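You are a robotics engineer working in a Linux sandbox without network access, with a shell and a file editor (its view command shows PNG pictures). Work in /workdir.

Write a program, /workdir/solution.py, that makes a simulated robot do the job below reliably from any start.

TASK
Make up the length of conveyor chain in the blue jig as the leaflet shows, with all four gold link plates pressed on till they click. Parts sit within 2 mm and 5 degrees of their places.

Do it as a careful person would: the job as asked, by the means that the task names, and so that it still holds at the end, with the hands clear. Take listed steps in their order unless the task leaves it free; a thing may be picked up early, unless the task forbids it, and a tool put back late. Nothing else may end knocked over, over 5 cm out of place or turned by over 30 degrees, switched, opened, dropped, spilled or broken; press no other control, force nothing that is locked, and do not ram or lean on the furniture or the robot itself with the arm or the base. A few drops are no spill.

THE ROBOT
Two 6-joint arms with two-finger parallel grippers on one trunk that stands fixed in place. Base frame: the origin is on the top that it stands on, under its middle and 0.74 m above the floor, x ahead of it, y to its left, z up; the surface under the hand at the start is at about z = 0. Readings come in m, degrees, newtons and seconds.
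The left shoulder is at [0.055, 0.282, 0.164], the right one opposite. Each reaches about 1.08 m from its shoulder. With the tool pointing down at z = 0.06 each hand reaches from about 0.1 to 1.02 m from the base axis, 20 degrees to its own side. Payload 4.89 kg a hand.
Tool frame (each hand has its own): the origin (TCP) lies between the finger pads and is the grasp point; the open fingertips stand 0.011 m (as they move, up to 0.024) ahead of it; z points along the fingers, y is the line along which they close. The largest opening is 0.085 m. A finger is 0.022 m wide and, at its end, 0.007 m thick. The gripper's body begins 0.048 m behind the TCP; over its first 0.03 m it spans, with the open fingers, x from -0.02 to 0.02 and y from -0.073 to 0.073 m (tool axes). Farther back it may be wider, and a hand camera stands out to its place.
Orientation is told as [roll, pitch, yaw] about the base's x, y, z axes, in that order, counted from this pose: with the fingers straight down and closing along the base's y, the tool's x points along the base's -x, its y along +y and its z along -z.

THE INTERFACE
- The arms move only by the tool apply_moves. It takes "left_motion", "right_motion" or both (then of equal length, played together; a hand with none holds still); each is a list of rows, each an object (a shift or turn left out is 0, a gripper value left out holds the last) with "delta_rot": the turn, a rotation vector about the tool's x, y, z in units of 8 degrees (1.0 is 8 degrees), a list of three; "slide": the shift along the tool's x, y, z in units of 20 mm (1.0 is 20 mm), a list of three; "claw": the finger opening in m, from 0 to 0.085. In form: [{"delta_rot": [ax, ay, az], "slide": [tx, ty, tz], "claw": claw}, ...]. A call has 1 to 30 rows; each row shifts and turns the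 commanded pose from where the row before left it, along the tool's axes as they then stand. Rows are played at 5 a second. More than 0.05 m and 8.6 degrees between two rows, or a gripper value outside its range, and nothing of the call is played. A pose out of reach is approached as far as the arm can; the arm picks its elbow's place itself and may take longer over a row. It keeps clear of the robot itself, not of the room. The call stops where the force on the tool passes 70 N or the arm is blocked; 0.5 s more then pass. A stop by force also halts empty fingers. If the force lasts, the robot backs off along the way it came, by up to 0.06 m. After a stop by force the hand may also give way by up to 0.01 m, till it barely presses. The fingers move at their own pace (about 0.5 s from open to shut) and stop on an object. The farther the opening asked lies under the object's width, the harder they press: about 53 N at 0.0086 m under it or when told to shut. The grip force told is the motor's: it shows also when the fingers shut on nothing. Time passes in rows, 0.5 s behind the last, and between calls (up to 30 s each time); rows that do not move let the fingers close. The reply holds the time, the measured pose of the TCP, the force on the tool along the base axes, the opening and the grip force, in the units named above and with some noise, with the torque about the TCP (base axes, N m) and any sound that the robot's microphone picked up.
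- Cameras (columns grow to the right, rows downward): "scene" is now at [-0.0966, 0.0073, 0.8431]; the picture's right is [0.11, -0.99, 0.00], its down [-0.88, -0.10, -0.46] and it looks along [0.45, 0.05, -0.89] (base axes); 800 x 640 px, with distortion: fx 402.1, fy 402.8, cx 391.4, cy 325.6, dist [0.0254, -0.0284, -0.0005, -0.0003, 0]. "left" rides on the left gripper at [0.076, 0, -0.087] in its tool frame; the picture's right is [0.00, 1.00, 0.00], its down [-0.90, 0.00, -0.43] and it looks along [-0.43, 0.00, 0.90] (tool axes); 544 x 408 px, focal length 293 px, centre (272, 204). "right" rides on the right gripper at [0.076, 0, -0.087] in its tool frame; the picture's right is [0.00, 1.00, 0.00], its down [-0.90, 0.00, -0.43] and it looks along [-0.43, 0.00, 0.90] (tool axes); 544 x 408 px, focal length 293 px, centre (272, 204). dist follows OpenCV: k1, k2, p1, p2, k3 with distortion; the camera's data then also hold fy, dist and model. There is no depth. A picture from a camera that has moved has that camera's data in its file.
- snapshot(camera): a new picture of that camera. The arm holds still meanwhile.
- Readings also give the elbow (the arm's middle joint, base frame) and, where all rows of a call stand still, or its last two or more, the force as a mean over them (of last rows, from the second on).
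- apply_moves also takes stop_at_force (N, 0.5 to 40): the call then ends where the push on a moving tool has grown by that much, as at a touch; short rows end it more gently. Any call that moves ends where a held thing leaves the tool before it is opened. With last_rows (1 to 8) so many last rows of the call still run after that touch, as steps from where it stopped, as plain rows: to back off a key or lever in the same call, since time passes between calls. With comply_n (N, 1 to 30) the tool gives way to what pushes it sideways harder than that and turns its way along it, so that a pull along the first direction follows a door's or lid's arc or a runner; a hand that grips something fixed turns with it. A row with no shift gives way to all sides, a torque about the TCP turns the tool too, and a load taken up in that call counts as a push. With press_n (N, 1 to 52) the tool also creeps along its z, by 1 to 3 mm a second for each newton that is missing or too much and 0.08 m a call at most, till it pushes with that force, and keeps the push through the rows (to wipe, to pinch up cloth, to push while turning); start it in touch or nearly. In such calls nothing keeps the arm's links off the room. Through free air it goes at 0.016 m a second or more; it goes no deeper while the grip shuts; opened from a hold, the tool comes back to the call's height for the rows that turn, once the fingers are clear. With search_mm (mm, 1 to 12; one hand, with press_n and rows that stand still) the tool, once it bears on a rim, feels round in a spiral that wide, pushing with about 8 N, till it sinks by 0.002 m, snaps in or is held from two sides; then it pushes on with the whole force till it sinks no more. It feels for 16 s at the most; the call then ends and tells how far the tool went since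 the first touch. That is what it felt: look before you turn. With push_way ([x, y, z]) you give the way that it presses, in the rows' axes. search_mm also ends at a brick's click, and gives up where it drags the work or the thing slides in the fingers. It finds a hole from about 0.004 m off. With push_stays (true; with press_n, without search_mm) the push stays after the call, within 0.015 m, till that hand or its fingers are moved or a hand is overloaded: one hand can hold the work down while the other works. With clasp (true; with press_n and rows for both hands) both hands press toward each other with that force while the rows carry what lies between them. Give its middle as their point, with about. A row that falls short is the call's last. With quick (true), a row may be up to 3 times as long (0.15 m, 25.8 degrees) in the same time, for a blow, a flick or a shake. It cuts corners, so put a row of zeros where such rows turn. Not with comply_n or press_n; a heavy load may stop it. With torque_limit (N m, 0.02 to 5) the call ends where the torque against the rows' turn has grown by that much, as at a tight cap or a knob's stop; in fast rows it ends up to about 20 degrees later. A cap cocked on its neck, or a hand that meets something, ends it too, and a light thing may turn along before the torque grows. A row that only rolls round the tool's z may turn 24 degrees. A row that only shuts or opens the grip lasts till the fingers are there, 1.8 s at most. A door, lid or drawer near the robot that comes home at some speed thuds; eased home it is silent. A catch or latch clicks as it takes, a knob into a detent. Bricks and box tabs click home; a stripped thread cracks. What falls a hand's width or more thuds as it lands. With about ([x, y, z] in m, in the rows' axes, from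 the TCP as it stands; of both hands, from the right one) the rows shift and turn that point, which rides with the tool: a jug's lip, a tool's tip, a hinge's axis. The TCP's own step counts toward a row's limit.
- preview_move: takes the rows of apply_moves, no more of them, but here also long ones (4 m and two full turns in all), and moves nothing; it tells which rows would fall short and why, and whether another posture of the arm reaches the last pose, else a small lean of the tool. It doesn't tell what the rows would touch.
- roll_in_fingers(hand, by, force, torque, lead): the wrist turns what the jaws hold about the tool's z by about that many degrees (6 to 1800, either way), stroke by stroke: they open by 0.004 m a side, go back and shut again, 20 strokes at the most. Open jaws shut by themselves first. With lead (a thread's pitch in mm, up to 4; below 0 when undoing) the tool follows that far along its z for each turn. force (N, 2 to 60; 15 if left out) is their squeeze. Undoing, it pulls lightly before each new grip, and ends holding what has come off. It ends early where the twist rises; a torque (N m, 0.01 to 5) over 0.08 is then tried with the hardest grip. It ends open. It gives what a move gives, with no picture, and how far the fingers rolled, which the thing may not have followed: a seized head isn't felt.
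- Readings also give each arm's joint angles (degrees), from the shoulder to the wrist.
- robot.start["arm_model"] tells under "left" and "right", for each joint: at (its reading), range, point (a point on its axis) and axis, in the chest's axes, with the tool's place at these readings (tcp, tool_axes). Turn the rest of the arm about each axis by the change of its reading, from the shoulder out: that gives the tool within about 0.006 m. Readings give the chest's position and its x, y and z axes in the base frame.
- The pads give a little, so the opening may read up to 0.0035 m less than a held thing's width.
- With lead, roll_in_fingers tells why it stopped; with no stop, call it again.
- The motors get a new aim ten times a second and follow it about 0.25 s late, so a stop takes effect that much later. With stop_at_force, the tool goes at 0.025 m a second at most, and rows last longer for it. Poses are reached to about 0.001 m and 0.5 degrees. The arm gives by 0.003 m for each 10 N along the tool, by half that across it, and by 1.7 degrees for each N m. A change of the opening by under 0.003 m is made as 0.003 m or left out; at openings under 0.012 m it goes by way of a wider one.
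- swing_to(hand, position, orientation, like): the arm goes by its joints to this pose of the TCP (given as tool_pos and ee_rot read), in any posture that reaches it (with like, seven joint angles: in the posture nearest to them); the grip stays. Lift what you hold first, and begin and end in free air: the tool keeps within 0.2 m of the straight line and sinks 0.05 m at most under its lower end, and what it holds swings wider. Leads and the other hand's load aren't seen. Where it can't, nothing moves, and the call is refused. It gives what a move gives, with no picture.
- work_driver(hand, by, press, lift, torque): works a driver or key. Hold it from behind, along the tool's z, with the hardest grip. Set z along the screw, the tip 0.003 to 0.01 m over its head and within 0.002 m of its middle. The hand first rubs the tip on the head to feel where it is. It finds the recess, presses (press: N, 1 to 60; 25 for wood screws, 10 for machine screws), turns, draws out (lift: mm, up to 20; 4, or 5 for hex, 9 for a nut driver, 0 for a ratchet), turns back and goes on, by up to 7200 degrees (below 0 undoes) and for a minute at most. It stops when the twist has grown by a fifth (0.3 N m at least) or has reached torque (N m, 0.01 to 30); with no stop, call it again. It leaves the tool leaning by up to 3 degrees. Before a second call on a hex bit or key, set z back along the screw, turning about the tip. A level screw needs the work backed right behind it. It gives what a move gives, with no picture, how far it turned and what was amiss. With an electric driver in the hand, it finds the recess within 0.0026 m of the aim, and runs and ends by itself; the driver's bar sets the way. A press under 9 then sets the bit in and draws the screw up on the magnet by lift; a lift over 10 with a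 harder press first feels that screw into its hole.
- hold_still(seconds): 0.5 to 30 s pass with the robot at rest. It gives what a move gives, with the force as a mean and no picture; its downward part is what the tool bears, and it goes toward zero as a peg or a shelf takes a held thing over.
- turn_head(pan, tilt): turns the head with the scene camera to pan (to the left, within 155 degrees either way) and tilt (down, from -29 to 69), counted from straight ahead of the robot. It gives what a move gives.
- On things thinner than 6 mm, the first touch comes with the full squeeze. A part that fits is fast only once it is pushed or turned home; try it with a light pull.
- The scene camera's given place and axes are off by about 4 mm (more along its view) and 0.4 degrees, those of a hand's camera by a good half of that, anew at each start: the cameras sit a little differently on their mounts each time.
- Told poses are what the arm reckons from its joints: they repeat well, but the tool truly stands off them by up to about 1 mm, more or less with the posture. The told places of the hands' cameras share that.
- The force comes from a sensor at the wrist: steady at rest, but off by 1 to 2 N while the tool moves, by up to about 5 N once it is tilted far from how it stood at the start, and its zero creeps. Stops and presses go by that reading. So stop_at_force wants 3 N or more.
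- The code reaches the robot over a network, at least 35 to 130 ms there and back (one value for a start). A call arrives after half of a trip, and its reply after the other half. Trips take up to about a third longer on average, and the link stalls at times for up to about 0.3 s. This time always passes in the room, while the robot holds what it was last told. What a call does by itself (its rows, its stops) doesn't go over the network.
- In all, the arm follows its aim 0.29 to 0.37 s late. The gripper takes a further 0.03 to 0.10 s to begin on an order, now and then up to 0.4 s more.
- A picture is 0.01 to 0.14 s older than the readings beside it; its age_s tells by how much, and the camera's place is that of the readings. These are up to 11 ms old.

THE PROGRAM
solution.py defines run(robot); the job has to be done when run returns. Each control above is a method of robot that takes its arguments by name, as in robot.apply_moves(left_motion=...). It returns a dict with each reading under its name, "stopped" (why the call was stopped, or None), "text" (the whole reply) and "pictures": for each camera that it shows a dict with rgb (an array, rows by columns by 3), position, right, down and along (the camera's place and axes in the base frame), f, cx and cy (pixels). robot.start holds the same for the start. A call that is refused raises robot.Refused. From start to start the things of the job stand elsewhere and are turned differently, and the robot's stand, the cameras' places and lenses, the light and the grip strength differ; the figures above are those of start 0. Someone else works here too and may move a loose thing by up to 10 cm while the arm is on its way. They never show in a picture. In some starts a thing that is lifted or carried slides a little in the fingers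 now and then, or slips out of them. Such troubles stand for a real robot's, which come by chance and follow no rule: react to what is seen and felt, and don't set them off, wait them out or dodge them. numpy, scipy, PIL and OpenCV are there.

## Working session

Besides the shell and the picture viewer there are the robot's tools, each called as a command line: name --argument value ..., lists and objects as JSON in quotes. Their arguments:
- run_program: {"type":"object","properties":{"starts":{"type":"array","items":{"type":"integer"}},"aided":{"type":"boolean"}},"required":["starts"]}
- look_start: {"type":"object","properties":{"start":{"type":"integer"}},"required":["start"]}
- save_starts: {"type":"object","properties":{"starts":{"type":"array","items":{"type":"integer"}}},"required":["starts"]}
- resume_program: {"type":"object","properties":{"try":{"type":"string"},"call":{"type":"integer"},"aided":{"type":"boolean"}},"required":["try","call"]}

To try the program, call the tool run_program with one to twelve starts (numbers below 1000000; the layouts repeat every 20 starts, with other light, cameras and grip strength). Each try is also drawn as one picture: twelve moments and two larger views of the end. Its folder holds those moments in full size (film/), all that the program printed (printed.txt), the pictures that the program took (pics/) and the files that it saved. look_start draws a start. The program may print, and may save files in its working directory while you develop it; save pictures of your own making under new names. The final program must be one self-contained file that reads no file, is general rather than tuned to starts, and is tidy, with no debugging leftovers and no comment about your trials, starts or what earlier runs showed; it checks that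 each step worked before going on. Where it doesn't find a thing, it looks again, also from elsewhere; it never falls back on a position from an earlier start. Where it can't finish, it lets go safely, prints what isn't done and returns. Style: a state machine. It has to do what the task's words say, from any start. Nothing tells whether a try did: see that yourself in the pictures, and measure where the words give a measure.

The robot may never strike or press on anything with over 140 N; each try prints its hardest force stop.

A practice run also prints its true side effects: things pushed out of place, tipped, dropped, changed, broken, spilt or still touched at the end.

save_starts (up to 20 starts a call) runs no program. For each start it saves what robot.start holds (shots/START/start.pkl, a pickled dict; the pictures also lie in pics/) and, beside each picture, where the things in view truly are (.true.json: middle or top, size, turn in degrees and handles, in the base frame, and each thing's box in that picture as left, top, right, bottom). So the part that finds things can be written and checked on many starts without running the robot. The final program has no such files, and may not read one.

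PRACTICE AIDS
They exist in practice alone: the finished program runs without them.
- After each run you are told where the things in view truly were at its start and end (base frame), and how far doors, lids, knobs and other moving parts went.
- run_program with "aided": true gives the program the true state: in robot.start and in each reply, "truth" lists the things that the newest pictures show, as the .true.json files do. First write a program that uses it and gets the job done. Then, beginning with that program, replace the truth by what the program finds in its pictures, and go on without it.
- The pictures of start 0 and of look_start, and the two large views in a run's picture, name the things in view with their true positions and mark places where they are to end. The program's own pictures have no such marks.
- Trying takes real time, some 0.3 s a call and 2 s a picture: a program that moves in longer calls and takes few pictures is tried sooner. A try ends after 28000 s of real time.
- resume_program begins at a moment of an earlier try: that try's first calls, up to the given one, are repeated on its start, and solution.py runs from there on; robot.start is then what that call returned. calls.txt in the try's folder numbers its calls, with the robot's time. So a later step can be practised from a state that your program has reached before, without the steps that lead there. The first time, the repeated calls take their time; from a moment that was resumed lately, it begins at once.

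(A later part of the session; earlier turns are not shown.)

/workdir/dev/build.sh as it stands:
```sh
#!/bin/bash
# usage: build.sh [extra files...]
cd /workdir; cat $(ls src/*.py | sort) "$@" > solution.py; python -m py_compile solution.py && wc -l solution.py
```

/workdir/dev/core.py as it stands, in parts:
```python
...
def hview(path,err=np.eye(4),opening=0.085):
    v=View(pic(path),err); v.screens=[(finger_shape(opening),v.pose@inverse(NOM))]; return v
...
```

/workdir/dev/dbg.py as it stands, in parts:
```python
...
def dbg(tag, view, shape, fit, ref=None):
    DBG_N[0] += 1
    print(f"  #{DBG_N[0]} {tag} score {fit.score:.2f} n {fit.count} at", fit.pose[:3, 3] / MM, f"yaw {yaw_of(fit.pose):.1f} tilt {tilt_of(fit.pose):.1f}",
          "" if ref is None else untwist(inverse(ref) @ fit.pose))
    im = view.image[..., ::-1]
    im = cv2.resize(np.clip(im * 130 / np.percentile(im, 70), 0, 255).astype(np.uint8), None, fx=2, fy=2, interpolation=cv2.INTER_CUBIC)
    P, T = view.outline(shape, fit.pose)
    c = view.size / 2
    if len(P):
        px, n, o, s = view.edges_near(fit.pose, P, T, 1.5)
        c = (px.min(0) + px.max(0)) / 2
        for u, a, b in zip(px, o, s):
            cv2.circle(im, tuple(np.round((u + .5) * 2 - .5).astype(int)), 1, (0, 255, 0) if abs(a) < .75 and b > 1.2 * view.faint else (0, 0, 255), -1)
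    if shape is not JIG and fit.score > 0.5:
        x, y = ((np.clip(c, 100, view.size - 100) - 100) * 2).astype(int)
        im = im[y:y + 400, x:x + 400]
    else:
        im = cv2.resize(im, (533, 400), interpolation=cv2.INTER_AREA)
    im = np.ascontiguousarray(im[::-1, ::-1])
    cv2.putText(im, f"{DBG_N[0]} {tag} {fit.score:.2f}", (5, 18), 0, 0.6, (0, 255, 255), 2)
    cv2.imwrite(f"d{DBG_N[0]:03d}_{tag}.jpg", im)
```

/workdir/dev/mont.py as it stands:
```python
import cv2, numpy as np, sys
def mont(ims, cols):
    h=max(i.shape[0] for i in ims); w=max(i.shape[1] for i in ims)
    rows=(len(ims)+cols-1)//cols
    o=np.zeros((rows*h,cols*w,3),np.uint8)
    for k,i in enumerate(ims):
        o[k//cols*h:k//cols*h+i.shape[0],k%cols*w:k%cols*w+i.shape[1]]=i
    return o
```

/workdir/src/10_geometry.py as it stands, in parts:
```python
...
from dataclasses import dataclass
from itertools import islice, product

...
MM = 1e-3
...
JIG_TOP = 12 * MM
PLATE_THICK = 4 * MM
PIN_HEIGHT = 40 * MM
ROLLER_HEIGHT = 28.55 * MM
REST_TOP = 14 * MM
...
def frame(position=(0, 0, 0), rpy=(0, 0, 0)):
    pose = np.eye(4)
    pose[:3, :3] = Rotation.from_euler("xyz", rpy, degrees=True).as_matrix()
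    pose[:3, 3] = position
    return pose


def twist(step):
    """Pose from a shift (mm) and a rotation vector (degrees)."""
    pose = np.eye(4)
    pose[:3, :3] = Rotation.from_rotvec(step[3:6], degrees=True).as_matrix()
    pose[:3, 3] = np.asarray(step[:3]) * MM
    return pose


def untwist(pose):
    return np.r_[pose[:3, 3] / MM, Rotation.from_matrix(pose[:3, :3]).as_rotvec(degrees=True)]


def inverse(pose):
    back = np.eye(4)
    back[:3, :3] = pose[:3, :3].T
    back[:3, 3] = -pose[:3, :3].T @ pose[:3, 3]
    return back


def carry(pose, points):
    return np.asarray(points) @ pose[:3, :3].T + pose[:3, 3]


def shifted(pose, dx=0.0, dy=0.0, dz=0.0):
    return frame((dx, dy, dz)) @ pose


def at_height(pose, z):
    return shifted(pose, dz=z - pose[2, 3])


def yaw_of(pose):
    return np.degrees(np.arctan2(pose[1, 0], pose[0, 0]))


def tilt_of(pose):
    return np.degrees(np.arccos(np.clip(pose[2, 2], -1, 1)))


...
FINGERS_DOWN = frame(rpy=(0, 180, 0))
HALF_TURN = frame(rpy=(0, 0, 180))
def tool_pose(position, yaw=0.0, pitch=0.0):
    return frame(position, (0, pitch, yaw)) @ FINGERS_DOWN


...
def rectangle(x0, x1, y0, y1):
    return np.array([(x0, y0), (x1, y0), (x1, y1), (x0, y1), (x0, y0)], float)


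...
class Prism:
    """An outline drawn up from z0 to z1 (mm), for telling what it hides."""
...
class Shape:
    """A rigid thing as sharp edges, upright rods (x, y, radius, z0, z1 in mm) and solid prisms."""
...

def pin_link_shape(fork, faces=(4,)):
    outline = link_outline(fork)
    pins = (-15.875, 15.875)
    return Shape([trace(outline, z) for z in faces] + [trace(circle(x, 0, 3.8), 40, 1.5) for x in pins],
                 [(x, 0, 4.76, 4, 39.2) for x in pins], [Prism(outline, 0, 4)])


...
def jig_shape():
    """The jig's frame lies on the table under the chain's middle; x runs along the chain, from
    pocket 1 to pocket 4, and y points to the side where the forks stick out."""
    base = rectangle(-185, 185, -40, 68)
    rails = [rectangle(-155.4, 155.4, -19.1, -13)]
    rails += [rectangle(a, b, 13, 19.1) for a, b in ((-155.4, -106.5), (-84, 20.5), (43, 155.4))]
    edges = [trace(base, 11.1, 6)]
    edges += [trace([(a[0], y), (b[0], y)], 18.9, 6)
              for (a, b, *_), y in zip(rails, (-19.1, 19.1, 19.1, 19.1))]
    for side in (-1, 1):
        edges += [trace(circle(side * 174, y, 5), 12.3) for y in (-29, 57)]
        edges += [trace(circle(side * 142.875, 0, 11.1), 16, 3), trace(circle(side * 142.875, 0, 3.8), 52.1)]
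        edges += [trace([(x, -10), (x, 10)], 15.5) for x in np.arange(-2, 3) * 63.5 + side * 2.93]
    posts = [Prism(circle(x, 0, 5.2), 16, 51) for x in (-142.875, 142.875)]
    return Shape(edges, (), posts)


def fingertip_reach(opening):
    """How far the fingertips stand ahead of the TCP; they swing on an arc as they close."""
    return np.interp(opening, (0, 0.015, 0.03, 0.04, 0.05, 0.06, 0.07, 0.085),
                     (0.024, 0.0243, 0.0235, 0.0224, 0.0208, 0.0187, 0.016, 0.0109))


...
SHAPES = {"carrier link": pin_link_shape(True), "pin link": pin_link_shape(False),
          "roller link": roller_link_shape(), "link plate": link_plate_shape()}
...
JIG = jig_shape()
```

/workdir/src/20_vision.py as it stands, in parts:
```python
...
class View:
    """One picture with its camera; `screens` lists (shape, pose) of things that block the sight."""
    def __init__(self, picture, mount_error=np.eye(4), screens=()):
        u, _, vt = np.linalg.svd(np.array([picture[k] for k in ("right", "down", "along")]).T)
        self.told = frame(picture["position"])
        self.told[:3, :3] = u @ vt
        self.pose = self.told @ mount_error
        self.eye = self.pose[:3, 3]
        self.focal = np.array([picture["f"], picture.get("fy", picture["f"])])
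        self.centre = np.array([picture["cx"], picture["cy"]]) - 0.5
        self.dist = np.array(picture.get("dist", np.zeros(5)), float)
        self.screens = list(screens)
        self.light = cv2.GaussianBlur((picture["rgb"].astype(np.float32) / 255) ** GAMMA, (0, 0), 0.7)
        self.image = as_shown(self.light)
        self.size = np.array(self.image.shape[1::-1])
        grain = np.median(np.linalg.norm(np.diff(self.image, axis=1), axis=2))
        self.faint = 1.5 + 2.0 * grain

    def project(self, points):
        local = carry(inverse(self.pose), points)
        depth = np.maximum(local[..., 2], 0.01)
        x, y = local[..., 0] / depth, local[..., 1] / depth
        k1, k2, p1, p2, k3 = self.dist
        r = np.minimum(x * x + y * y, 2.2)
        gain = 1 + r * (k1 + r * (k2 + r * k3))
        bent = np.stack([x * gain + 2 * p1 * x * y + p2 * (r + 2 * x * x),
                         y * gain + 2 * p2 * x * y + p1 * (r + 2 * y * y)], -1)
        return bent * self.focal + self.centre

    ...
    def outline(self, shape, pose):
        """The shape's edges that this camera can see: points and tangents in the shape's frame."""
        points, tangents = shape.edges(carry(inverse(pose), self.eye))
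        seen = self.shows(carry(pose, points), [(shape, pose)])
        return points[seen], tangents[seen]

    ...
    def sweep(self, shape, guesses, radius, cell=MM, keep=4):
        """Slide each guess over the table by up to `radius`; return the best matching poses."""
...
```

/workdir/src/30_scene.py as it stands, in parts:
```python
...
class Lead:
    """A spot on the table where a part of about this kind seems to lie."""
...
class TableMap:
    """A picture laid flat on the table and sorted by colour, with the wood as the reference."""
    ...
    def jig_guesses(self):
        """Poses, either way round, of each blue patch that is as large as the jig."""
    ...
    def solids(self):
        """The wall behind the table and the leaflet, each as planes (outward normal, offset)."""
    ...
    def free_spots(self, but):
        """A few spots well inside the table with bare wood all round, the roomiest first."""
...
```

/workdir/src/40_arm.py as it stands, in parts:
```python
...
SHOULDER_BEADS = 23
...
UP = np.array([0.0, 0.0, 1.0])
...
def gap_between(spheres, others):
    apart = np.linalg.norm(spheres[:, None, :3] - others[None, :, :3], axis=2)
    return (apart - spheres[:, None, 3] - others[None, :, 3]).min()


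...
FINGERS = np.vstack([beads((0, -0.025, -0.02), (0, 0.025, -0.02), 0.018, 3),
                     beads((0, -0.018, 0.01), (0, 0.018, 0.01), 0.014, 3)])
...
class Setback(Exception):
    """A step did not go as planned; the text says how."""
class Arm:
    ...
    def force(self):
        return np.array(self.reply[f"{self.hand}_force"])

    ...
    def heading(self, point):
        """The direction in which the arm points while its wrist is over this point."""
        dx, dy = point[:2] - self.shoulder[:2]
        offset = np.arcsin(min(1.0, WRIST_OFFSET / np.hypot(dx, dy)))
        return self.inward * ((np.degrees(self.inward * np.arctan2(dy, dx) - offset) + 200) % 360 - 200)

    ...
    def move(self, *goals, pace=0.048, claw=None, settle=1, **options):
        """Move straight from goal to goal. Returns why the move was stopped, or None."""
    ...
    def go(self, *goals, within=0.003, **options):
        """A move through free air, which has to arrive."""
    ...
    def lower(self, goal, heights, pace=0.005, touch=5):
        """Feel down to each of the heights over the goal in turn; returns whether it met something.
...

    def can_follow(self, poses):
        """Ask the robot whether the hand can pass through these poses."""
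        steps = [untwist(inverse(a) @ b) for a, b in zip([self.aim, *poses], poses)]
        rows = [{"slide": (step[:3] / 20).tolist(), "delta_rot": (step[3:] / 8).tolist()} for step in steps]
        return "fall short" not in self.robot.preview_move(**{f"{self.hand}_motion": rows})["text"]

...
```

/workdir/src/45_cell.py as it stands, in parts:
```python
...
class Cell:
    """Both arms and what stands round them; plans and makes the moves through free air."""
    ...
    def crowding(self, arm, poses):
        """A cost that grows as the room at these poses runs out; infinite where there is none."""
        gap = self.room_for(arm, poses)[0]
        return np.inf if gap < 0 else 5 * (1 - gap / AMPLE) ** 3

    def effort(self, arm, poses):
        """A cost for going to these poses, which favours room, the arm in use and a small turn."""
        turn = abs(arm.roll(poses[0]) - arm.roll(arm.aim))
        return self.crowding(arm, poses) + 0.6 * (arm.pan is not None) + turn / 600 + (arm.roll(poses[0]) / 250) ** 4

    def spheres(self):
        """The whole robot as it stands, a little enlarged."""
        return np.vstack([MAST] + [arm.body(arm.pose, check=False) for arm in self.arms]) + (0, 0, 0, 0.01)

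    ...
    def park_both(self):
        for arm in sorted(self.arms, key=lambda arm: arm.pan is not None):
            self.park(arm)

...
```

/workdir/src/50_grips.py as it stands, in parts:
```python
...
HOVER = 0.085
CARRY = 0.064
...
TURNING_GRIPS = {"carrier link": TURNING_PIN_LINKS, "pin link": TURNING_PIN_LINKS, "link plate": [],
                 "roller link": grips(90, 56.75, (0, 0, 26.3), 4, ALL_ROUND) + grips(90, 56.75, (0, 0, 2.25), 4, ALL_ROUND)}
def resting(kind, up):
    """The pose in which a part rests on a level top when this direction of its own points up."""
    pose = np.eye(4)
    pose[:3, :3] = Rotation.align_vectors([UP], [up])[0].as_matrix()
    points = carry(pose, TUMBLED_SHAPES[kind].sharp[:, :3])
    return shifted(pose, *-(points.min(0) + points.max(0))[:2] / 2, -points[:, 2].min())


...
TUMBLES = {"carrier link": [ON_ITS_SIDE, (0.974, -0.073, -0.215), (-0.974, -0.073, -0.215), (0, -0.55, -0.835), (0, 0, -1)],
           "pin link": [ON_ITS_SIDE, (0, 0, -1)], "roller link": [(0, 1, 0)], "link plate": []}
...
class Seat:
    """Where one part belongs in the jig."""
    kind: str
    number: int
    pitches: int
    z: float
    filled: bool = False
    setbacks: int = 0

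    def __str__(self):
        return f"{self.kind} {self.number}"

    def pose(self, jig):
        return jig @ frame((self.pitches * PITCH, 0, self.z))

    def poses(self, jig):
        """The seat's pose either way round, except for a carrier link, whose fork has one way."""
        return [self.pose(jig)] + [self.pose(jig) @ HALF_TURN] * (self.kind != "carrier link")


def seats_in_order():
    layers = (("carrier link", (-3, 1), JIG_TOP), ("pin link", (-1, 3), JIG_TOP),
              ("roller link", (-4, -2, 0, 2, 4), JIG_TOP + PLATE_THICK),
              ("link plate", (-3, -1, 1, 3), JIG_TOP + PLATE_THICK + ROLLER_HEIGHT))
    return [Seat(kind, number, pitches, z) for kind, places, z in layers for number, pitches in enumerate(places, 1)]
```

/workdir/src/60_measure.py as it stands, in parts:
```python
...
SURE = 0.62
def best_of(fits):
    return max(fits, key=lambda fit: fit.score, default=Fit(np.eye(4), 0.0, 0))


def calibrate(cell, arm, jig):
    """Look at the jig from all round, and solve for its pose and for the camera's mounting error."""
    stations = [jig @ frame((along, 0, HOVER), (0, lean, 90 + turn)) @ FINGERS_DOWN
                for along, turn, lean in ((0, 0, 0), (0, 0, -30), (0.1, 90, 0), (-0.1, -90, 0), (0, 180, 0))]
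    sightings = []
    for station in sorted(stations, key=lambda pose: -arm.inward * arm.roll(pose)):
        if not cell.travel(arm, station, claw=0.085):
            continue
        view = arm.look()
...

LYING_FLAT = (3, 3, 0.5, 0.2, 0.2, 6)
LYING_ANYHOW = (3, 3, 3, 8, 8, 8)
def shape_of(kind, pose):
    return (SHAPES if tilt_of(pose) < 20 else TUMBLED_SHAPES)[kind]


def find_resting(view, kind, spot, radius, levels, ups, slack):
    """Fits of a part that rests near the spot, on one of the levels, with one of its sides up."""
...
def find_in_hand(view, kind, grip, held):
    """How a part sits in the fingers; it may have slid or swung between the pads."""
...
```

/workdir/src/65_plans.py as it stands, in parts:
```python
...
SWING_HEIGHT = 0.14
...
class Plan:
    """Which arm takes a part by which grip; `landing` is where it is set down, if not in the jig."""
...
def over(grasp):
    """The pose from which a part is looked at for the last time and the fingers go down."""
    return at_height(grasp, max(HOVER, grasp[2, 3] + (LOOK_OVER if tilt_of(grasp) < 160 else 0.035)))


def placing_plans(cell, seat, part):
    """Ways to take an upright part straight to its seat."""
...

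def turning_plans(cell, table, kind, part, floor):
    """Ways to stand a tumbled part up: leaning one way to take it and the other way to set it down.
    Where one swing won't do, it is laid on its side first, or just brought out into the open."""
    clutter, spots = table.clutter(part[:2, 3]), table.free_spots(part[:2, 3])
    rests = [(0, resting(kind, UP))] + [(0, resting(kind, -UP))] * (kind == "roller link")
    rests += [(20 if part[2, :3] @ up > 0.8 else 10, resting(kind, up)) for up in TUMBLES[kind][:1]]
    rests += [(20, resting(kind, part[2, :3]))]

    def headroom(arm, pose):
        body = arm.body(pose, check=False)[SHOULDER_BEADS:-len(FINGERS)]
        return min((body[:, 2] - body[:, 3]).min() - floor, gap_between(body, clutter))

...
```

```bash
cd /workdir; python - <<'E'
def sub(p,a,b):
    s=open(p).read(); assert s.count(a)==1,(p,a,s.count(a)); open(p,'w').write(s.replace(a,b))
g='src/10_geometry.py'
sub(g,'''def pin_link_shape(fork, faces=(4,)):''','''class Group:
    """Several shapes, each with its pose, taken as one rigid thing."""

    def __init__(self, members):
        self.members = [(shape, pose, inverse(pose)) for shape, pose in members]

    def edges(self, eye):
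        points, tangents = [], []
        for shape, pose, back in self.members:
            own_points, own_tangents = shape.edges(carry(back, eye))
            points.append(carry(pose, own_points))
            tangents.append(own_tangents @ pose[:3, :3].T)
        return np.vstack(points), np.vstack(tangents)

    def hides(self, points, eye):
        return np.any([shape.hides(carry(back, points), carry(back, eye)) for shape, _, back in self.members], axis=0)


def pin_link_shape(fork, faces=(4,)):''')
sub(g,'''    rails = [rectangle(-155.4, 155.4, -19.1, -13)]
    rails += [rectangle(a, b, 13, 19.1) for''','''    rails = [rectangle(-155.4, 155.4, -19.1, -13.5)]
    rails += [rectangle(a, b, 13.5, 19.1) for''')
sub(g,"return Shape(edges, (), posts)","return Shape(edges, (), posts + [Prism(rail, 12, 18.6) for rail in rails])")

m='src/60_measure.py'
s=open(m).read()
a=s.index('def calibrate'); b=s.index('LYING_FLAT =')
s=s[:a]+'''def agree(sightings, jig):
    """The camera's mounting error and the jig's pose that suit all sightings (view, fit) best, and
    the pixels by which they still differ. The views take on that mounting error."""
    level = frame((*jig[:2, 3], 0), (0, 0, yaw_of(jig)))
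    points = [view.outline(JIG, fit.pose)[0] for view, fit in sightings]
    pixels = [view.project(carry(fit.pose, own)) for (view, fit), own in zip(sightings, points)]

    def misfit(step):
        misses = [0.15 * step / (3, 3, 3, 0.4, 0.4, 0.4, 50, 50, 1, 0.2, 0.2, 10)]
        for (view, _), own, seen in zip(sightings, points, pixels):
            view.mount(twist(step[:6]))
            misses.append((view.project(carry(level @ twist(step[6:]), own)) - seen).ravel() / len(own) ** 0.5)
        return np.concatenate(misses)

    step = least_squares(misfit, np.zeros(12), diff_step=1e-4, x_scale=1.0).x
    return twist(step[:6]), level @ twist(step[6:]), np.linalg.norm(misfit(step)) / len(sightings) ** 0.5


def calibrate(cell, arm, jig):
    """Look at the jig from all round, and solve for its pose and for the camera's mounting error."""
    stations = [jig @ frame((along, 0, HOVER), (0, lean, 90 + turn)) @ FINGERS_DOWN
                for along, turn, lean in ((0, 0, 0), (0, 0, -30), (0.1, 90, 0), (-0.1, -90, 0), (0, 180, 0))]
    sightings = []
    for station in sorted(stations, key=lambda pose: -arm.inward * arm.roll(pose)):
        if cell.travel(arm, station, claw=0.085):
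            view = arm.look()
            guesses = view.sweep(JIG, [jig], 0.025, keep=3)
            sightings.append((view, best_of(view.fit(JIG, guess, (5, 5, 5, 2, 2, 2)) for guess in guesses)))
    for _ in range(3):
        clear = [(view, fit) for view, fit in sightings if fit.score > SURE]
        if len(clear) < 3:
            raise Setback(f"the {arm.hand} camera did not get a clear sight of the jig")
        mount_error, jig, discord = agree(clear, jig)
        print("calib", arm.hand, untwist(mount_error), jig[:3, 3] / MM, f"{yaw_of(jig):.2f} {discord:.2f}", np.array([fit.score for _, fit in sightings]))  # DBG
        for view, _ in sightings:
            view.mount(mount_error)
        sightings = [(view, view.fit(JIG, jig, (2, 2, 2, 1, 1, 1))) for view, _ in sightings]
    for view, fit in sightings:  # DBG
        dbg("jig", view, JIG, fit, jig)  # DBG
    if discord > 1.5:
        raise Setback(f"the {arm.hand} camera's sights of the jig do not agree")
    arm.mount_error, arm.jig = mount_error, jig


'''+s[b:]
open(m,'w').write(s)
v='src/20_vision.py'
sub(v,'''        self.pose = self.told @ mount_error
        self.eye = self.pose[:3, 3]
''','''        self.mount(mount_error)
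''')
sub(v,'''    def project(self, points):''','''    def mount(self, error):
        """Place the camera this far off its told pose."""
        self.pose = self.told @ error
        self.eye = self.pose[:3, 3]

    def project(self, points):''')
E
cat > dev/t9.py <<'E'
from core import *
run,hand,nums=sys.argv[1],sys.argv[2],sys.argv[3:]
class A:
    inward=1; mount_error=np.eye(4); hand=hand
    def roll(s,p): return 0
    def look(s): return hview(f'/workdir/runs/{run}/pics/{int(nums.pop(0)):03d}_{hand}.png')
class C:
    def travel(s,*a,**k): return True
def dbg(tag,view,shape,fit,ref): print(f'{fit.score:.2f}',untwist(inverse(ref)@fit.pose))
import core; core.dbg=dbg
calibrate(C(),A(),frame((.26,.14,0),(0,0,-90)))
E
cd dev; python t9.py 011_start4 right 36 40 43 47 50;  python t9.py 011_start4 left 14 18 21 25 28
```

```text
calib right [-1.8  -1.83 -0.52  0.33  0.11  0.14] [260.08 141.45  -0.25] -89.88 0.64 [0.89 0.78 0.88 0.88 0.87]
calib right [-1.35 -2.83  0.41  0.13  0.05  0.33] [260.06 141.39  -0.88] -90.10 0.35 [0.89 0.85 0.88 0.88 0.87]
calib right [-1.35 -2.84  0.41  0.13  0.05  0.32] [260.05 141.39  -0.88] -90.10 0.36 [0.89 0.85 0.88 0.88 0.87]
0.89 [ 0.09  0.   -0.45 -0.14 -0.1  -0.01]
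0.85 [ 0.08 -0.03  0.12  0.14  0.04 -0.03]
0.88 [-0.07 -0.07  0.02 -0.16 -0.02  0.01]
0.88 [-0.18  0.11  0.14 -0.1   0.24 -0.03]
0.87 [0.13 0.05 0.08 0.32 0.05 0.01]
calib left [-0.84 -0.96 -1.51 -0.   -0.04 -0.06] [259.35 140.67   0.71] -89.96 0.41 [0.89 0.85 0.85 0.87 0.86]
calib left [-0.84 -0.96 -1.5  -0.   -0.04 -0.07] [259.35 140.67   0.7 ] -89.96 0.40 [0.88 0.85 0.85 0.87 0.87]
calib left [-0.83 -0.95 -1.51  0.   -0.04 -0.06] [259.35 140.68   0.72] -89.96 0.40 [0.88 0.85 0.85 0.87 0.87]
0.88 [-0.37 -0.14 -0.16 -0.17  0.28  0.01]
0.85 [ 0.01 -0.02  0.11  0.11  0.06 -0.  ]
0.85 [ 0.11 -0.06  0.21 -0.15  0.01 -0.01]
0.87 [ 0.22 -0.04 -0.54 -0.04 -0.18  0.01]
0.87 [0.11 0.22 0.08 0.22 0.04 0.03]
```

```bash
cd /workdir; python - <<'E'
def sub(p,a,b):
    s=open(p).read(); assert s.count(a)==1,(p,a,s.count(a)); open(p,'w').write(s.replace(a,b))
p='src/65_plans.py'
s=open(p).read()
a=s.index('def turning_plans')
s=s[:a]+'''def headroom(arm, pose, clutter):
    """The gap that the arm, but for its fingers, keeps from the table and from what lies on it."""
    body = arm.body(pose, check=False)[SHOULDER_BEADS:-len(FINGERS)]
    return min((body[:, 2] - body[:, 3]).min(), gap_between(body, clutter))


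def landing_for(cell, arm, start, hold, rest, spots, clutter):
    """The nearest pose on one of the free spots in which a held part can be set down, or None."""
    landings = [frame((*spot, arm.jig[2, 3]), (0, 0, turn)) @ rest for spot in spots for turn in range(0, 360, 45)]
    landings.sort(key=lambda pose: np.linalg.norm(untwist(inverse(start) @ pose @ hold) * (1, 1, 1, 3, 3, 3)))
    for landing in landings:
        tool = landing @ hold
        if headroom(arm, tool, clutter) > 0.004 and cell.crowding(arm, [tool, at_height(tool, SWING_HEIGHT)]) < 0.2:
            return landing
    return None


def turning_plans(cell, table, kind, part, floor):
    """Ways to stand a tumbled part up: leaning one way to take it and the other way to set it down.
    Where one swing won't do, it is laid on its side first, or just brought out into the open."""
    clutter, spots = table.clutter(part[:2, 3]), table.free_spots(part[:2, 3])
    rests = [(0, resting(kind, UP))] + [(0, resting(kind, -UP))] * (kind == "roller link")
    rests += [(20 if part[2, :3] @ up > 0.8 else 10, resting(kind, up)) for up in TUMBLES[kind][:1]]
    rests += [(20, resting(kind, part[2, :3]))]
    swings = []
    for grip, (rank, rest) in product(TURNING_GRIPS[kind], rests):
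        leans = 180 - tilt_of(part @ grip.hold), 180 - tilt_of(rest @ grip.hold)
        lowest = min(grip.lowest(part) - floor, grip.lowest(rest))
        if max(leans) < 68 and lowest > 0.0005:
            swings.append((rank + max(leans) / 20 + 0.5 * (grip.width > 0.05), grip, rest))
    for cost, grip, rest in sorted(swings, key=lambda swing: swing[0]):
        grasp = part @ grip.hold
        for arm in cell.arms:
            if headroom(arm, grasp, clutter) > 0.004 and cell.crowding(arm, [over(grasp), grasp]) < 3:
                landing = landing_for(cell, arm, grasp, grip.hold, rest, spots, clutter)
                if landing is not None:
                    yield Plan(cost, arm, grip, landing)
'''
open(p,'w').write(s)

p='src/40_arm.py'
sub(p,'''    def can_follow(self''','''    def sink(self, z, touch):
        """Feel straight down to the height z. Each touch makes the aim take up what the tool has
        given sideways, so that the next push follows the lead of a chamfer."""
        for _ in range(6):
            before = self.pose[2, 3]
            self.lower(at_height(self.aim, z), [0], pace=0.002, touch=touch)
            if self.pose[2, 3] < z + 0.003 or before - self.pose[2, 3] < 0.0007:
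                break

    def search(self):
        """Feel round for the way in, straight down."""
        self.play([{}, {}], press_n=8, search_mm=2.5, push_way=(-self.pose[2, :3]).tolist())
        self.aim = self.pose

    def can_follow(self''')
sub('src/10_geometry.py' if False else 'src/10_geometry.py',"from itertools import islice, product","from itertools import chain, islice, product")
E
cat > src/70_job.py <<'E'

# ---------------------------------------------------------------------------------- the job

SETBACKS_PER_PART = 8
TRIES_PER_GRIP = 3
MATERIAL = {"carrier link": "steel", "pin link": "steel", "roller link": "black", "link plate": "gold"}


class Job:
    """The state machine: each state is a method that returns the next state, or None at the end.
    A state that meets trouble raises a Setback, which leads to `recover`."""

    def __init__(self, robot):
        self.robot = robot
        self.cell = Cell(robot)
        self.seats = seats_in_order()
        self.seat = self.seats[0]
        self.arm = self.cell.arms[0]
        self.jig = self.table = None
        self.leads, self.misses = [], []
        self.lead = self.part = self.plan = self.held = self.goal = self.lost_at = None
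        self.tries = 0

    def run(self):
        state = self.rise
        while state:
            if state.__name__ in ("locate", "survey"):  # DBG
                print(f"[{self.arm.reply['time']}] {state.__name__} {self.seat}")  # DBG
            try:
                state = state()
            except (Setback, self.robot.Refused) as trouble:
                print(f"{self.seat}: {trouble}")
                self.seat.setbacks += 1
                state = self.recover if self.seat.setbacks < SETBACKS_PER_PART + 4 else None
        missing = [str(seat) for seat in self.seats if not seat.filled]
        print("Not done: " + ", ".join(missing) if missing else "The chain is made up, with all four plates clicked on.")

    # helpers

    @property
    def floor(self):
        """The table's height as the arm in use reckons it."""
        return self.arm.jig[2, 3]

    @property
    def play(self):
        """The opening that lets the fingers pass the part."""
        return self.plan.grip.width + (0.008 if self.plan.landing is None else 0.016)

    @property
    def assembly(self):
        """The jig with the parts that are in it."""
        return Group([(JIG, np.eye(4))] + [(SHAPES[seat.kind], seat.pose(np.eye(4))) for seat in self.seats if seat.filled])

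    def holding(self):
        return self.held is not None and self.arm.squeeze > 10 and self.arm.opening > 0.004

    def look(self):
        return self.arm.look([(self.assembly, self.arm.jig)])

    def view_from_above(self, spot, height):
        """Bring whichever hand has room over the spot, and take a picture."""
        options = [(cost, arm, tool_pose((*spot, height), arm.heading(spot) + turn) @ frame((aside, 0, 0)))
                   for arm in self.cell.arms for turn in range(-135, 136, 45)
                   for cost, aside in ((0, -0.025), (1, -0.06), (1, 0.06))]
        options = [(cost + self.cell.effort(arm, [pose]), arm, pose) for cost, arm, pose in options]
        for _, arm, pose in sorted(options, key=lambda option: option[0])[:12]:
            if self.cell.travel(arm, pose, claw=0.085):
                self.arm = arm
                return self.look()
        raise self.miss("no hand has room to look there")

    def jig_error(self, view, part):
        """How far the jig lies off its reckoned pose in this view, which has the part in front of it."""
        jig, around = self.arm.jig, frame(self.seat.pose(self.arm.jig)[:3, 3])
        screens = view.screens
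        view.screens = [*screens, (SHAPES[self.seat.kind], part)]
        fit = view.fit(self.assembly, jig, (1.5, 1.5, 0.7, 0.3, 0.3, 0.3), around, (3, 2, 1.5, 1.5))
        dbg("seat", view, self.assembly, fit)  # DBG
        print("  seat off", untwist(inverse(self.goal) @ fit.pose @ inverse(jig) @ self.goal))  # DBG
        view.screens = screens
        return fit.pose @ inverse(jig) if fit.score > 0.55 else np.eye(4)

    def miss(self, why):
        self.misses.append(self.lead)
        return Setback(why)

    # getting ready

    def rise(self):
        for arm in self.cell.arms:
            arm.go(at_height(arm.aim, max(arm.aim[2, 3], 0.34)), within=0.008)
        return self.survey

    def survey(self):
        self.robot.turn_head(pan=0, tilt=66)
        self.cell.park_both()
        view = View(self.robot.snapshot(camera="scene")["pictures"]["scene"])
        self.table = TableMap(view, self.cell.spheres())
        self.cell.solids = self.table.solids()
        if self.jig is None:
            fit = best_of(view.fit(JIG, guess, (10, 10, 0.5, 0.2, 0.2, 3)) for guess in self.table.jig_guesses())
            if fit.score < SURE:
                raise Setback("the jig is not to be seen")
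            self.jig = fit.pose
        self.leads = self.table.leads(self.jig)
        print([(l.kind[:3], *np.round(l.spot * 1000).astype(int).tolist(), l.doubt) for l in self.leads])  # DBG
        return self.calibrate

    def calibrate(self):
        for arm in self.cell.arms[::-1]:
            if arm.jig is None:
                self.arm = arm
                calibrate(self.cell, arm, self.jig)
        return self.choose

    # one part after the other

    def choose(self):
        self.seat = next((seat for seat in self.seats if not seat.filled), self.seats[-1])
        if self.seat.filled:
            return self.finish
        kind, home = self.seat.kind, self.seat.pose(self.jig)[:2, 3]

        def doubt(lead):
            missed = sum(np.linalg.norm(miss.spot - lead.spot) < 0.03 for miss in self.misses)
            return lead.doubt + (lead.kind != kind) + missed + np.linalg.norm(lead.spot - home)

        leads = [lead for lead in self.leads if MATERIAL[lead.kind] == MATERIAL[kind]]
        if not leads:
            raise Setback("no such part is to be seen")
        self.lead = min(leads, key=doubt)
        return self.locate

    def locate(self):
        kind, spot = self.seat.kind, self.lead.spot
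        view = self.view_from_above(spot, 0.11)
        levels = [self.floor + level for level in ((REST_TOP, 0) if kind == "link plate" else (0,))]
        fit = best_of(find_resting(view, kind, spot, 0.035, levels, [UP], LYING_FLAT))
        dbg("locate", view, SHAPES[kind], fit)  # DBG
        if fit.score < 0.72:
            fit = best_of([fit, *find_resting(view, kind, spot, 0.035, [self.floor], TUMBLES[kind], (3, 3, 1, 2, 2, 6))])
            dbg("tumbled", view, shape_of(kind, fit.pose), fit)  # DBG
        if fit.score < SURE:
            raise self.miss("it does not lie where it seemed to")
        if kind == "pin link" and any(view.fit(shape_of("carrier link", fit.pose), fit.pose @ turn, LYING_FLAT).score > SURE + 0.1
                                      for turn in (np.eye(4), HALF_TURN)):
            raise self.miss("that is a carrier link")
        self.part = fit.pose
        return self.approach

    def approach(self):
        kind = self.seat.kind
        direct = placing_plans(self.cell, self.seat, self.part) if tilt_of(self.part) < 30 else []
        for self.plan in chain(direct, islice(turning_plans(self.cell, self.table, kind, self.part, self.floor), 12)):
            grasp = self.part @ self.plan.grip.hold
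            if self.cell.travel(self.plan.arm, over(grasp), [grasp], claw=0.085):
                self.arm = self.plan.arm
                break
        else:
            raise self.miss("no hand has room to take it")
        print(f"  grip {self.plan.cost:.1f}", self.arm.hand, round(self.plan.grip.width, 4), round(180 - tilt_of(grasp)), None if self.plan.landing is None else (self.plan.landing[:3, 3], round(tilt_of(self.plan.landing)), round(180 - tilt_of(self.plan.landing @ self.plan.grip.hold))))  # DBG
        view, shape = self.look(), shape_of(kind, self.part)
        slack = LYING_FLAT if tilt_of(self.part) < 1.5 else (3, 3, 1, 2, 2, 4)
        fit = best_of(view.fit(shape, guess, slack) for guess in [self.part, *view.sweep(shape, [self.part], 0.006, keep=2)])
        dbg("approach", view, shape, fit, self.part)  # DBG
        if fit.score < SURE - 0.07:
            raise self.miss("it is no longer where it was")
        self.part = fit.pose
        return self.pick

    def pick(self):
        arm, grip = self.arm, self.plan.grip
        grasp = self.part @ grip.hold
        arm.grip(self.play)
        start = arm.aim[2, 3] - grasp[2, 3]
        if arm.lower(grasp, (start - 0.008, start - 0.016, 0.004)):
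            raise self.miss("the fingers met something on the way down")
        if self.seat.kind == "link plate":
            arm.lower(grasp, [-0.004], pace=0.001, touch=4)
        else:
            arm.lower(grasp, [0], pace=0.002)
        arm.grip(0)
        print("  gripped", arm.opening, arm.squeeze, untwist(inverse(grasp) @ arm.pose))  # DBG
        if abs(arm.opening + 0.001 - grip.width) > 0.004:
            raise self.miss("the fingers did not get hold of it")
        self.held, self.tries = inverse(grip.hold), 0
        self.leads = [lead for lead in self.leads if lead is not self.lead]
        if self.plan.landing is not None:
            arm.go(at_height(arm.aim, SWING_HEIGHT), pace=0.02)
            return self.set_down
        arm.go(shifted(arm.aim, dz=max(CARRY - self.part[2, 3], 0.02)), pace=0.02)
        return self.bring

    def set_down(self):
        arm, landing = self.arm, self.plan.landing
        tool = landing @ inverse(self.held)
        if not self.cell.travel(arm, at_height(tool, SWING_HEIGHT), [tool]):
            raise Setback("there is no room to set it down")
        arm.go(shifted(tool, dz=0.03))
        if not arm.lower(tool, [0.006]):
            arm.lower(tool, [-0.012], pace=0.002, touch=4)
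        print("  landed", untwist(inverse(tool) @ arm.pose), arm.force)  # DBG
        self.held = None
        arm.grip(self.play)
        arm.go(at_height(arm.aim, 0.12), pace=0.02)
        self.lead = Lead(landing[:2, 3], self.seat.kind)
        self.leads.append(self.lead)
        return self.locate if self.seat.setbacks < SETBACKS_PER_PART else self.finish

    def bring(self):
        arm, seat = self.arm, self.seat
        for self.goal in sorted(seat.poses(arm.jig), key=lambda pose: self.cell.effort(arm, [pose @ inverse(self.held)])):
            home = self.goal @ inverse(self.held)
            if self.cell.travel(arm, shifted(home, dz=CARRY - seat.z), [home]):
                return self.align
        raise Setback("the hand has no room over the jig")

    def align(self):
        """Measure the part in the fingers and the jig under it in one picture."""
        view = self.arm.look()
        fit = find_in_hand(view, self.seat.kind, self.plan.grip, self.held)
        dbg("held", view, SHAPES[self.seat.kind], fit, view.tool @ self.held)  # DBG
        if fit.score < 0.5:
            raise Setback("it is not to be made out in the fingers")
        self.held = inverse(view.tool) @ fit.pose
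        self.goal = self.jig_error(view, fit.pose) @ self.goal
        return self.insert

    def insert(self):
        arm, seat = self.arm, self.seat
        home = self.goal @ inverse(self.held)
        pocket = MATERIAL[seat.kind] == "steel"
        mouth, near_enough = (0.007, 0.002) if pocket else (JIG_TOP + PIN_HEIGHT - seat.z, 0.004)
        arm.heard.clear()
        arm.go(shifted(home, dz=CARRY - seat.z))
        if arm.lower(home, (mouth + 0.009, mouth + 0.006, mouth + 0.003)):
            raise Setback("it met something on the way down")
        off = untwist(inverse(self.goal) @ arm.pose @ self.held)  # DBG
        arm.sink(home[2, 3] - 0.002, touch=10)
        print("  mouth", off[[0, 1, 3, 4, 5]], "down", untwist(inverse(self.goal) @ arm.pose @ self.held)[:3], arm.force)  # DBG
        if arm.pose[2, 3] - home[2, 3] > near_enough:
            arm.search()
            arm.sink(home[2, 3] - 0.003, touch=6)
            print("  search", untwist(inverse(self.goal) @ arm.pose @ self.held), arm.force)  # DBG
        if arm.pose[2, 3] - home[2, 3] > near_enough or not self.holding():
            raise Setback("it did not go in")
        self.held, seat.delivered, seat.clicked = None, True, bool(arm.heard)
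        arm.grip(self.play)
        if seat.kind == "link plate" and not seat.clicked:
            arm.go(shifted(arm.aim, dz=0.014))
            return self.press
        arm.go(at_height(arm.aim, HOVER + 0.012), pace=0.02)
        return self.check

    def press(self):
        """Push the part home with the fingertips, which pass on either side of the pins."""
        arm, seat = self.arm, self.seat
        height = PLATE_THICK if seat.kind == "link plate" else ROLLER_HEIGHT
        top = self.goal @ frame((0, 0, height + fingertip_reach(0.012))) @ FINGERS_DOWN
        top = max((top, top @ HALF_TURN), key=lambda pose: pose[:3, 0] @ arm.aim[:3, 0])
        arm.go(at_height(top, arm.aim[2, 3]), claw=0.012)
        arm.heard.clear()
        arm.lower(top, (0.009, 0.006, -0.004), pace=0.002)
        print("  touched", untwist(inverse(top) @ arm.pose), arm.force)  # DBG
        while not arm.heard and arm.force[2] < 54 and top[2, 3] - arm.aim[2, 3] < 0.028:
            if arm.move(shifted(arm.aim, dz=-0.004), pace=0.002):
                break
        print("  pressed", arm.heard, untwist(inverse(top) @ arm.pose), arm.force, arm.opening, (arm.pose[2, 3] - arm.aim[2, 3]) / MM)  # DBG
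        seat.clicked |= bool(arm.heard)
        arm.go(at_height(arm.aim, HOVER + 0.012), pace=0.02)
        return self.check

    def check(self):
        arm, seat = self.arm, self.seat
        arm.grip(0.085)
        view = arm.look()
        self.goal = max(seat.poses(arm.jig), key=lambda pose: pose[:3, 0] @ self.goal[:3, 0])
        self.goal = self.jig_error(view, self.goal) @ self.goal
        view.screens.append((self.assembly, arm.jig))
        fit = view.fit(SHAPES[seat.kind], self.goal, (1, 1, 1, 1, 1, 2))
        dbg("placed", view, SHAPES[seat.kind], fit, self.goal)  # DBG
        off = np.abs(untwist(inverse(self.goal) @ fit.pose))
        if fit.score < 0.5 or off[:3].max() > 1.6 or off[3:].max() > 4:
            seat.delivered = False
            raise Setback("it does not sit right")
        if seat.kind == "link plate" and not seat.clicked:
            seat.delivered = False
            raise Setback("it has not clicked")
        seat.filled = True
        return self.choose

    # troubles and endings

    def recover(self):
        """Get the hand into free air, then carry on from wherever things stand."""
        arm, seat = self.arm, self.seat
        spent = seat.setbacks >= SETBACKS_PER_PART
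        if self.holding():
            arm.go(shifted(arm.aim, dz=max(CARRY - (arm.aim @ self.held)[2, 3], 0)), pace=0.01)
            self.tries += 1
            if self.plan.landing is None and self.tries < TRIES_PER_GRIP and not spent:
                return self.bring
            return self.put_aside
        if self.held is not None:
            self.lost_at, self.held = arm.pose[:2, 3], None
            print("LOST at", arm.pose[:3, 3] / MM, arm.reply["time"])  # DBG
        if arm.aim[2, 3] < HOVER + 0.01:
            arm.grip(min(arm.opening + 0.008 * (arm.squeeze > 10), 0.085))
            arm.go(at_height(arm.aim, HOVER + 0.012), pace=0.02)
        if spent:
            return self.finish
        return self.check if seat.delivered and not seat.filled else self.survey

    def put_aside(self):
        """Choose a free spot for the part in the fingers."""
        arm, here = self.arm, self.lead.spot
        rest = resting(self.seat.kind, UP if self.plan.landing is None else self.plan.landing[2, :3])
        spots = self.table.free_spots(here)
        landing = landing_for(self.cell, arm, arm.aim, inverse(self.held), rest,
                              spots[max(self.tries - TRIES_PER_GRIP, 0):], self.table.clutter(here))
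        self.plan.landing = frame((*here, self.floor)) @ rest if landing is None else landing
        return self.set_down

    def finish(self):
        self.cell.park_both()
        return None


def run(robot):
    import contextlib  # DBG
    with open("log.txt", "w") as log, contextlib.redirect_stdout(log):  # DBG
        Job(robot).run()  # DBG
    print("".join(l[:100].rstrip() + "\n" for l in open("log.txt") if not l.startswith(("  ", "[", "calib")))[-600:]); return  # DBG
    Job(robot).run()
E
python - <<'E'
p='/workdir/src/50_grips.py'; s=open(p).read()
s=s.replace("    filled: bool = False\n","    delivered: bool = False\n    clicked: bool = False\n    filled: bool = False\n"); open(p,'w').write(s)
p='/workdir/dev/dbg.py'; s=open(p).read()
s=s.replace("if shape is not JIG and fit.score > 0.5:","if isinstance(shape, Shape) and shape is not JIG and fit.score > 0.5:"); open(p,'w').write(s)
E
dev/build.sh dev/dbg.py
cat > dev/st.py <<'E'
import sys,re,glob,numpy as np
for run in sys.argv[1:]:
  for d in sorted(glob.glob(f'/workdir/runs/{run}*')):
    L=open(d+'/log.txt').read()
    num=lambda s:[float(x) for x in re.findall(r'-?\d+\.?\d*',s)]
    sc={t:[float(x) for x in re.findall(rf' {t} score (\S+)',L)] for t in('locate','approach','held','seat','placed')}
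    pl=np.abs([num(x) for x in re.findall(r' placed .*(\[.*\])\n',L)] or [[0]*6]).max(0)
    so=np.abs([num(x) for x in re.findall(r'seat off (.*)',L)] or [[0]*6]).max(0)
    dn=np.abs([num(x) for x in re.findall(r'down (\[.*?\])',L)] or [[0]*3]).max(0)
    print(d.split('/')[-1],' '.join(f'{t[:3]} {min(v or [0]):.2f}' for t,v in sc.items()),'placed',pl[[0,1,2,5]],'seat',so[:3],'down',dn,'search',L.count('  search'),'snap',L.count("['snap']")-L.count("pressed ['snap']"),'press',[round(num(x)[8]) for x in re.findall(r'pressed \[.*?\] (.*)',L)])
E
```

```text
1488 solution.py
```

run_program --starts '[1,3,4]'

```text
start 1: the program ran to its end; ended at 705 s after 441 calls; force stops 0; side effects: none; picture: runs/012_start1/film.png
truly, at the start (base frame, m): roller link middle [0.37, 0.408, 0.014], turned 118.0 degrees; roller link middle [0.167, 0.185, 0.014], turned 86.0 degrees; roller link middle [0.172, 0.081, 0.014], turned 139.0 degrees; roller link middle [0.057, 0.242, 0.014], turned -32.0 degrees; roller link middle [0.475, 0.146, 0.014], turned 179.0 degrees; carrier link middle [0.224, -0.318, 0.02], turned -155.0 degrees; pin link middle [0.189, -0.061, 0.02], turned 101.0 degrees; carrier link middle [0.36, -0.378, 0.02], turned -86.0 degrees; pin link middle [0.445, -0.237, 0.02], turned -102.0 degrees; link plate middle [0.456, 0.064, 0.016], turned 7.0 degrees; link plate middle [0.464, 0.007, 0.016], turned 7.0 degrees; link plate middle [0.471, -0.051, 0.016], turned 7.0 degrees; link plate middle [0.478, -0.108, 0.016], turned 7.0 degrees; leaflet middle [0.695, 0.122, 0.133], turned -85.0 degrees; plate rest middle [0.467, -0.022, 0.007], turned -83.0 degrees
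truly, at the end (base frame, m): roller link middle [0.31, -0.087, 0.03], turned 89.0 degrees; roller link middle [0.31, 0.167, 0.03], turned 90.0 degrees; roller link middle [0.31, 0.103, 0.03], turned 91.0 degrees; roller link middle [0.311, -0.024, 0.03], turned -90.0 degrees; roller link middle [0.31, 0.04, 0.03], turned 91.0 degrees; carrier link middle [0.333, 0.135, 0.032], turned -90.0 degrees; pin link middle [0.31, 0.072, 0.032], turned 88.0 degrees; carrier link middle [0.333, 0.009, 0.032], turned -89.0 degrees; pin link middle [0.311, -0.056, 0.032], turned -90.0 degrees; link plate middle [0.31, 0.135, 0.047], turned 91.0 degrees; link plate middle [0.31, 0.072, 0.047], turned 88.0 degrees; link plate middle [0.31, 0.008, 0.047], turned 92.0 degrees; link plate middle [0.311, -0.056, 0.047], turned 90.0 degrees
carrier link 1: it does not lie where it seemed to
The chain is made up, with all four plates clicked on.

start 3: the program ran to its end; ended at 745 s after 462 calls; force stops 0; side effects: none; picture: runs/012_start3/film.png
truly, at the start (base frame, m): roller link middle [0.265, 0.327, 0.014], turned 100.0 degrees; roller link middle [0.357, 0.274, 0.014], turned 31.0 degrees; roller link middle [0.308, 0.198, 0.014], turned -177.0 degrees; roller link middle [0.217, 0.003, 0.014], turned -162.0 degrees; roller link middle [0.451, 0.219, 0.014], turned 51.0 degrees; carrier link middle [0.508, -0.455, 0.02], turned 42.0 degrees; pin link middle [0.172, -0.284, 0.02], turned -62.0 degrees; carrier link middle [0.299, -0.318, 0.02], turned -137.0 degrees; pin link middle [0.419, -0.369, 0.02], turned 176.0 degrees; link plate middle [0.451, 0.127, 0.016], turned 8.0 degrees; link plate middle [0.459, 0.07, 0.016], turned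 8.0 degrees; link plate middle [0.467, 0.012, 0.016], turned 8.0 degrees; link plate middle [0.474, -0.045, 0.016], turned 8.0 degrees; leaflet middle [0.662, -0.024, 0.133], turned -99.0 degrees; plate rest middle [0.463, 0.041, 0.007], turned -82.0 degrees
truly, at the end (base frame, m): roller link middle [0.31, -0.187, 0.03], turned 89.0 degrees; roller link middle [0.311, -0.123, 0.03], turned -90.0 degrees; roller link middle [0.311, 0.004, 0.03], turned 91.0 degrees; roller link middle [0.31, 0.067, 0.03], turned -90.0 degrees; roller link middle [0.311, -0.06, 0.03], turned -91.0 degrees; carrier link middle [0.333, -0.091, 0.032], turned -90.0 degrees; pin link middle [0.311, -0.028, 0.032], turned -90.0 degrees; carrier link middle [0.333, 0.036, 0.032], turned -90.0 degrees; pin link middle [0.311, -0.155, 0.032], turned -90.0 degrees; link plate middle [0.311, -0.155, 0.047], turned 90.0 degrees; link plate middle [0.31, 0.036, 0.047], turned 89.0 degrees; link plate middle [0.311, -0.091, 0.047], turned 90.0 degrees; link plate middle [0.311, -0.028, 0.047], turned 90.0 degrees
carrier link 2: it is no longer where it was
link plate 1: stopped in row 4 (right hand): the held thing left the tool; the commanded pose is now
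LOST at [458.7  70.2  88.1] 530.7
The chain is made up, with all four plates clicked on.

start 4: the program ran to its end; ended at 736 s after 345 calls; force stops 0; side effects: none; picture: runs/012_start4/film.png
truly, at the start (base frame, m): roller link middle [0.265, 0.568, 0.014], turned -62.0 degrees; roller link middle [0.333, 0.395, 0.014], turned -25.0 degrees; roller link middle [0.096, 0.191, 0.014], turned 26.0 degrees; carrier link middle [0.342, -0.247, 0.02], turned 106.0 degrees; pin link middle [0.081, -0.137, 0.02], turned -27.0 degrees; carrier link middle [0.242, -0.139, 0.02], turned 113.0 degrees; pin link middle [0.093, -0.042, 0.02], turned 75.0 degrees; link plate middle [0.438, 0.257, 0.016], turned -5.0 degrees; link plate middle [0.433, 0.2, 0.016], turned -5.0 degrees; link plate middle [0.427, 0.142, 0.016], turned -5.0 degrees; link plate middle [0.422, 0.084, 0.016], turned -5.0 degrees
truly, at the end (base frame, m): roller link middle [0.261, 0.077, 0.03], turned -90.0 degrees; roller link middle [0.261, 0.141, 0.03], turned -90.0 degrees; roller link middle [0.18, 0.407, 0.014], turned -155.0 degrees; roller link middle [0.261, 0.267, 0.03], turned 91.0 degrees; roller link middle [0.261, 0.204, 0.03], turned 90.0 degrees; carrier link middle [0.283, 0.109, 0.032], turned -90.0 degrees; pin link middle [0.261, 0.172, 0.032], turned -90.0 degrees; carrier link middle [0.283, 0.236, 0.032], turned -90.0 degrees; pin link middle [0.26, 0.045, 0.032], turned 88.0 degrees; link plate middle [0.438, 0.257, 0.016], turned -5.0 degrees; link plate middle [0.433, 0.2, 0.016], turned -5.0 degrees; link plate middle [0.427, 0.142, 0.016], turned -5.0 degrees; link plate middle [0.422, 0.084, 0.016], turned -5.0 degrees
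roller link 3: no hand has room to take it
roller link 5: no hand has room to take it
roller link 5: no hand has room to take it
roller link 5: no hand has room to take it
roller link 5: no hand has room to take it
roller link 5: no hand has room to take it
roller link 5: no hand has room to take it
roller link 5: no hand has room to take it
roller link 5: no hand has room to take it
Not done: roller link 5, link plate 1, link plate 2, link plate 3, link plate 4
```

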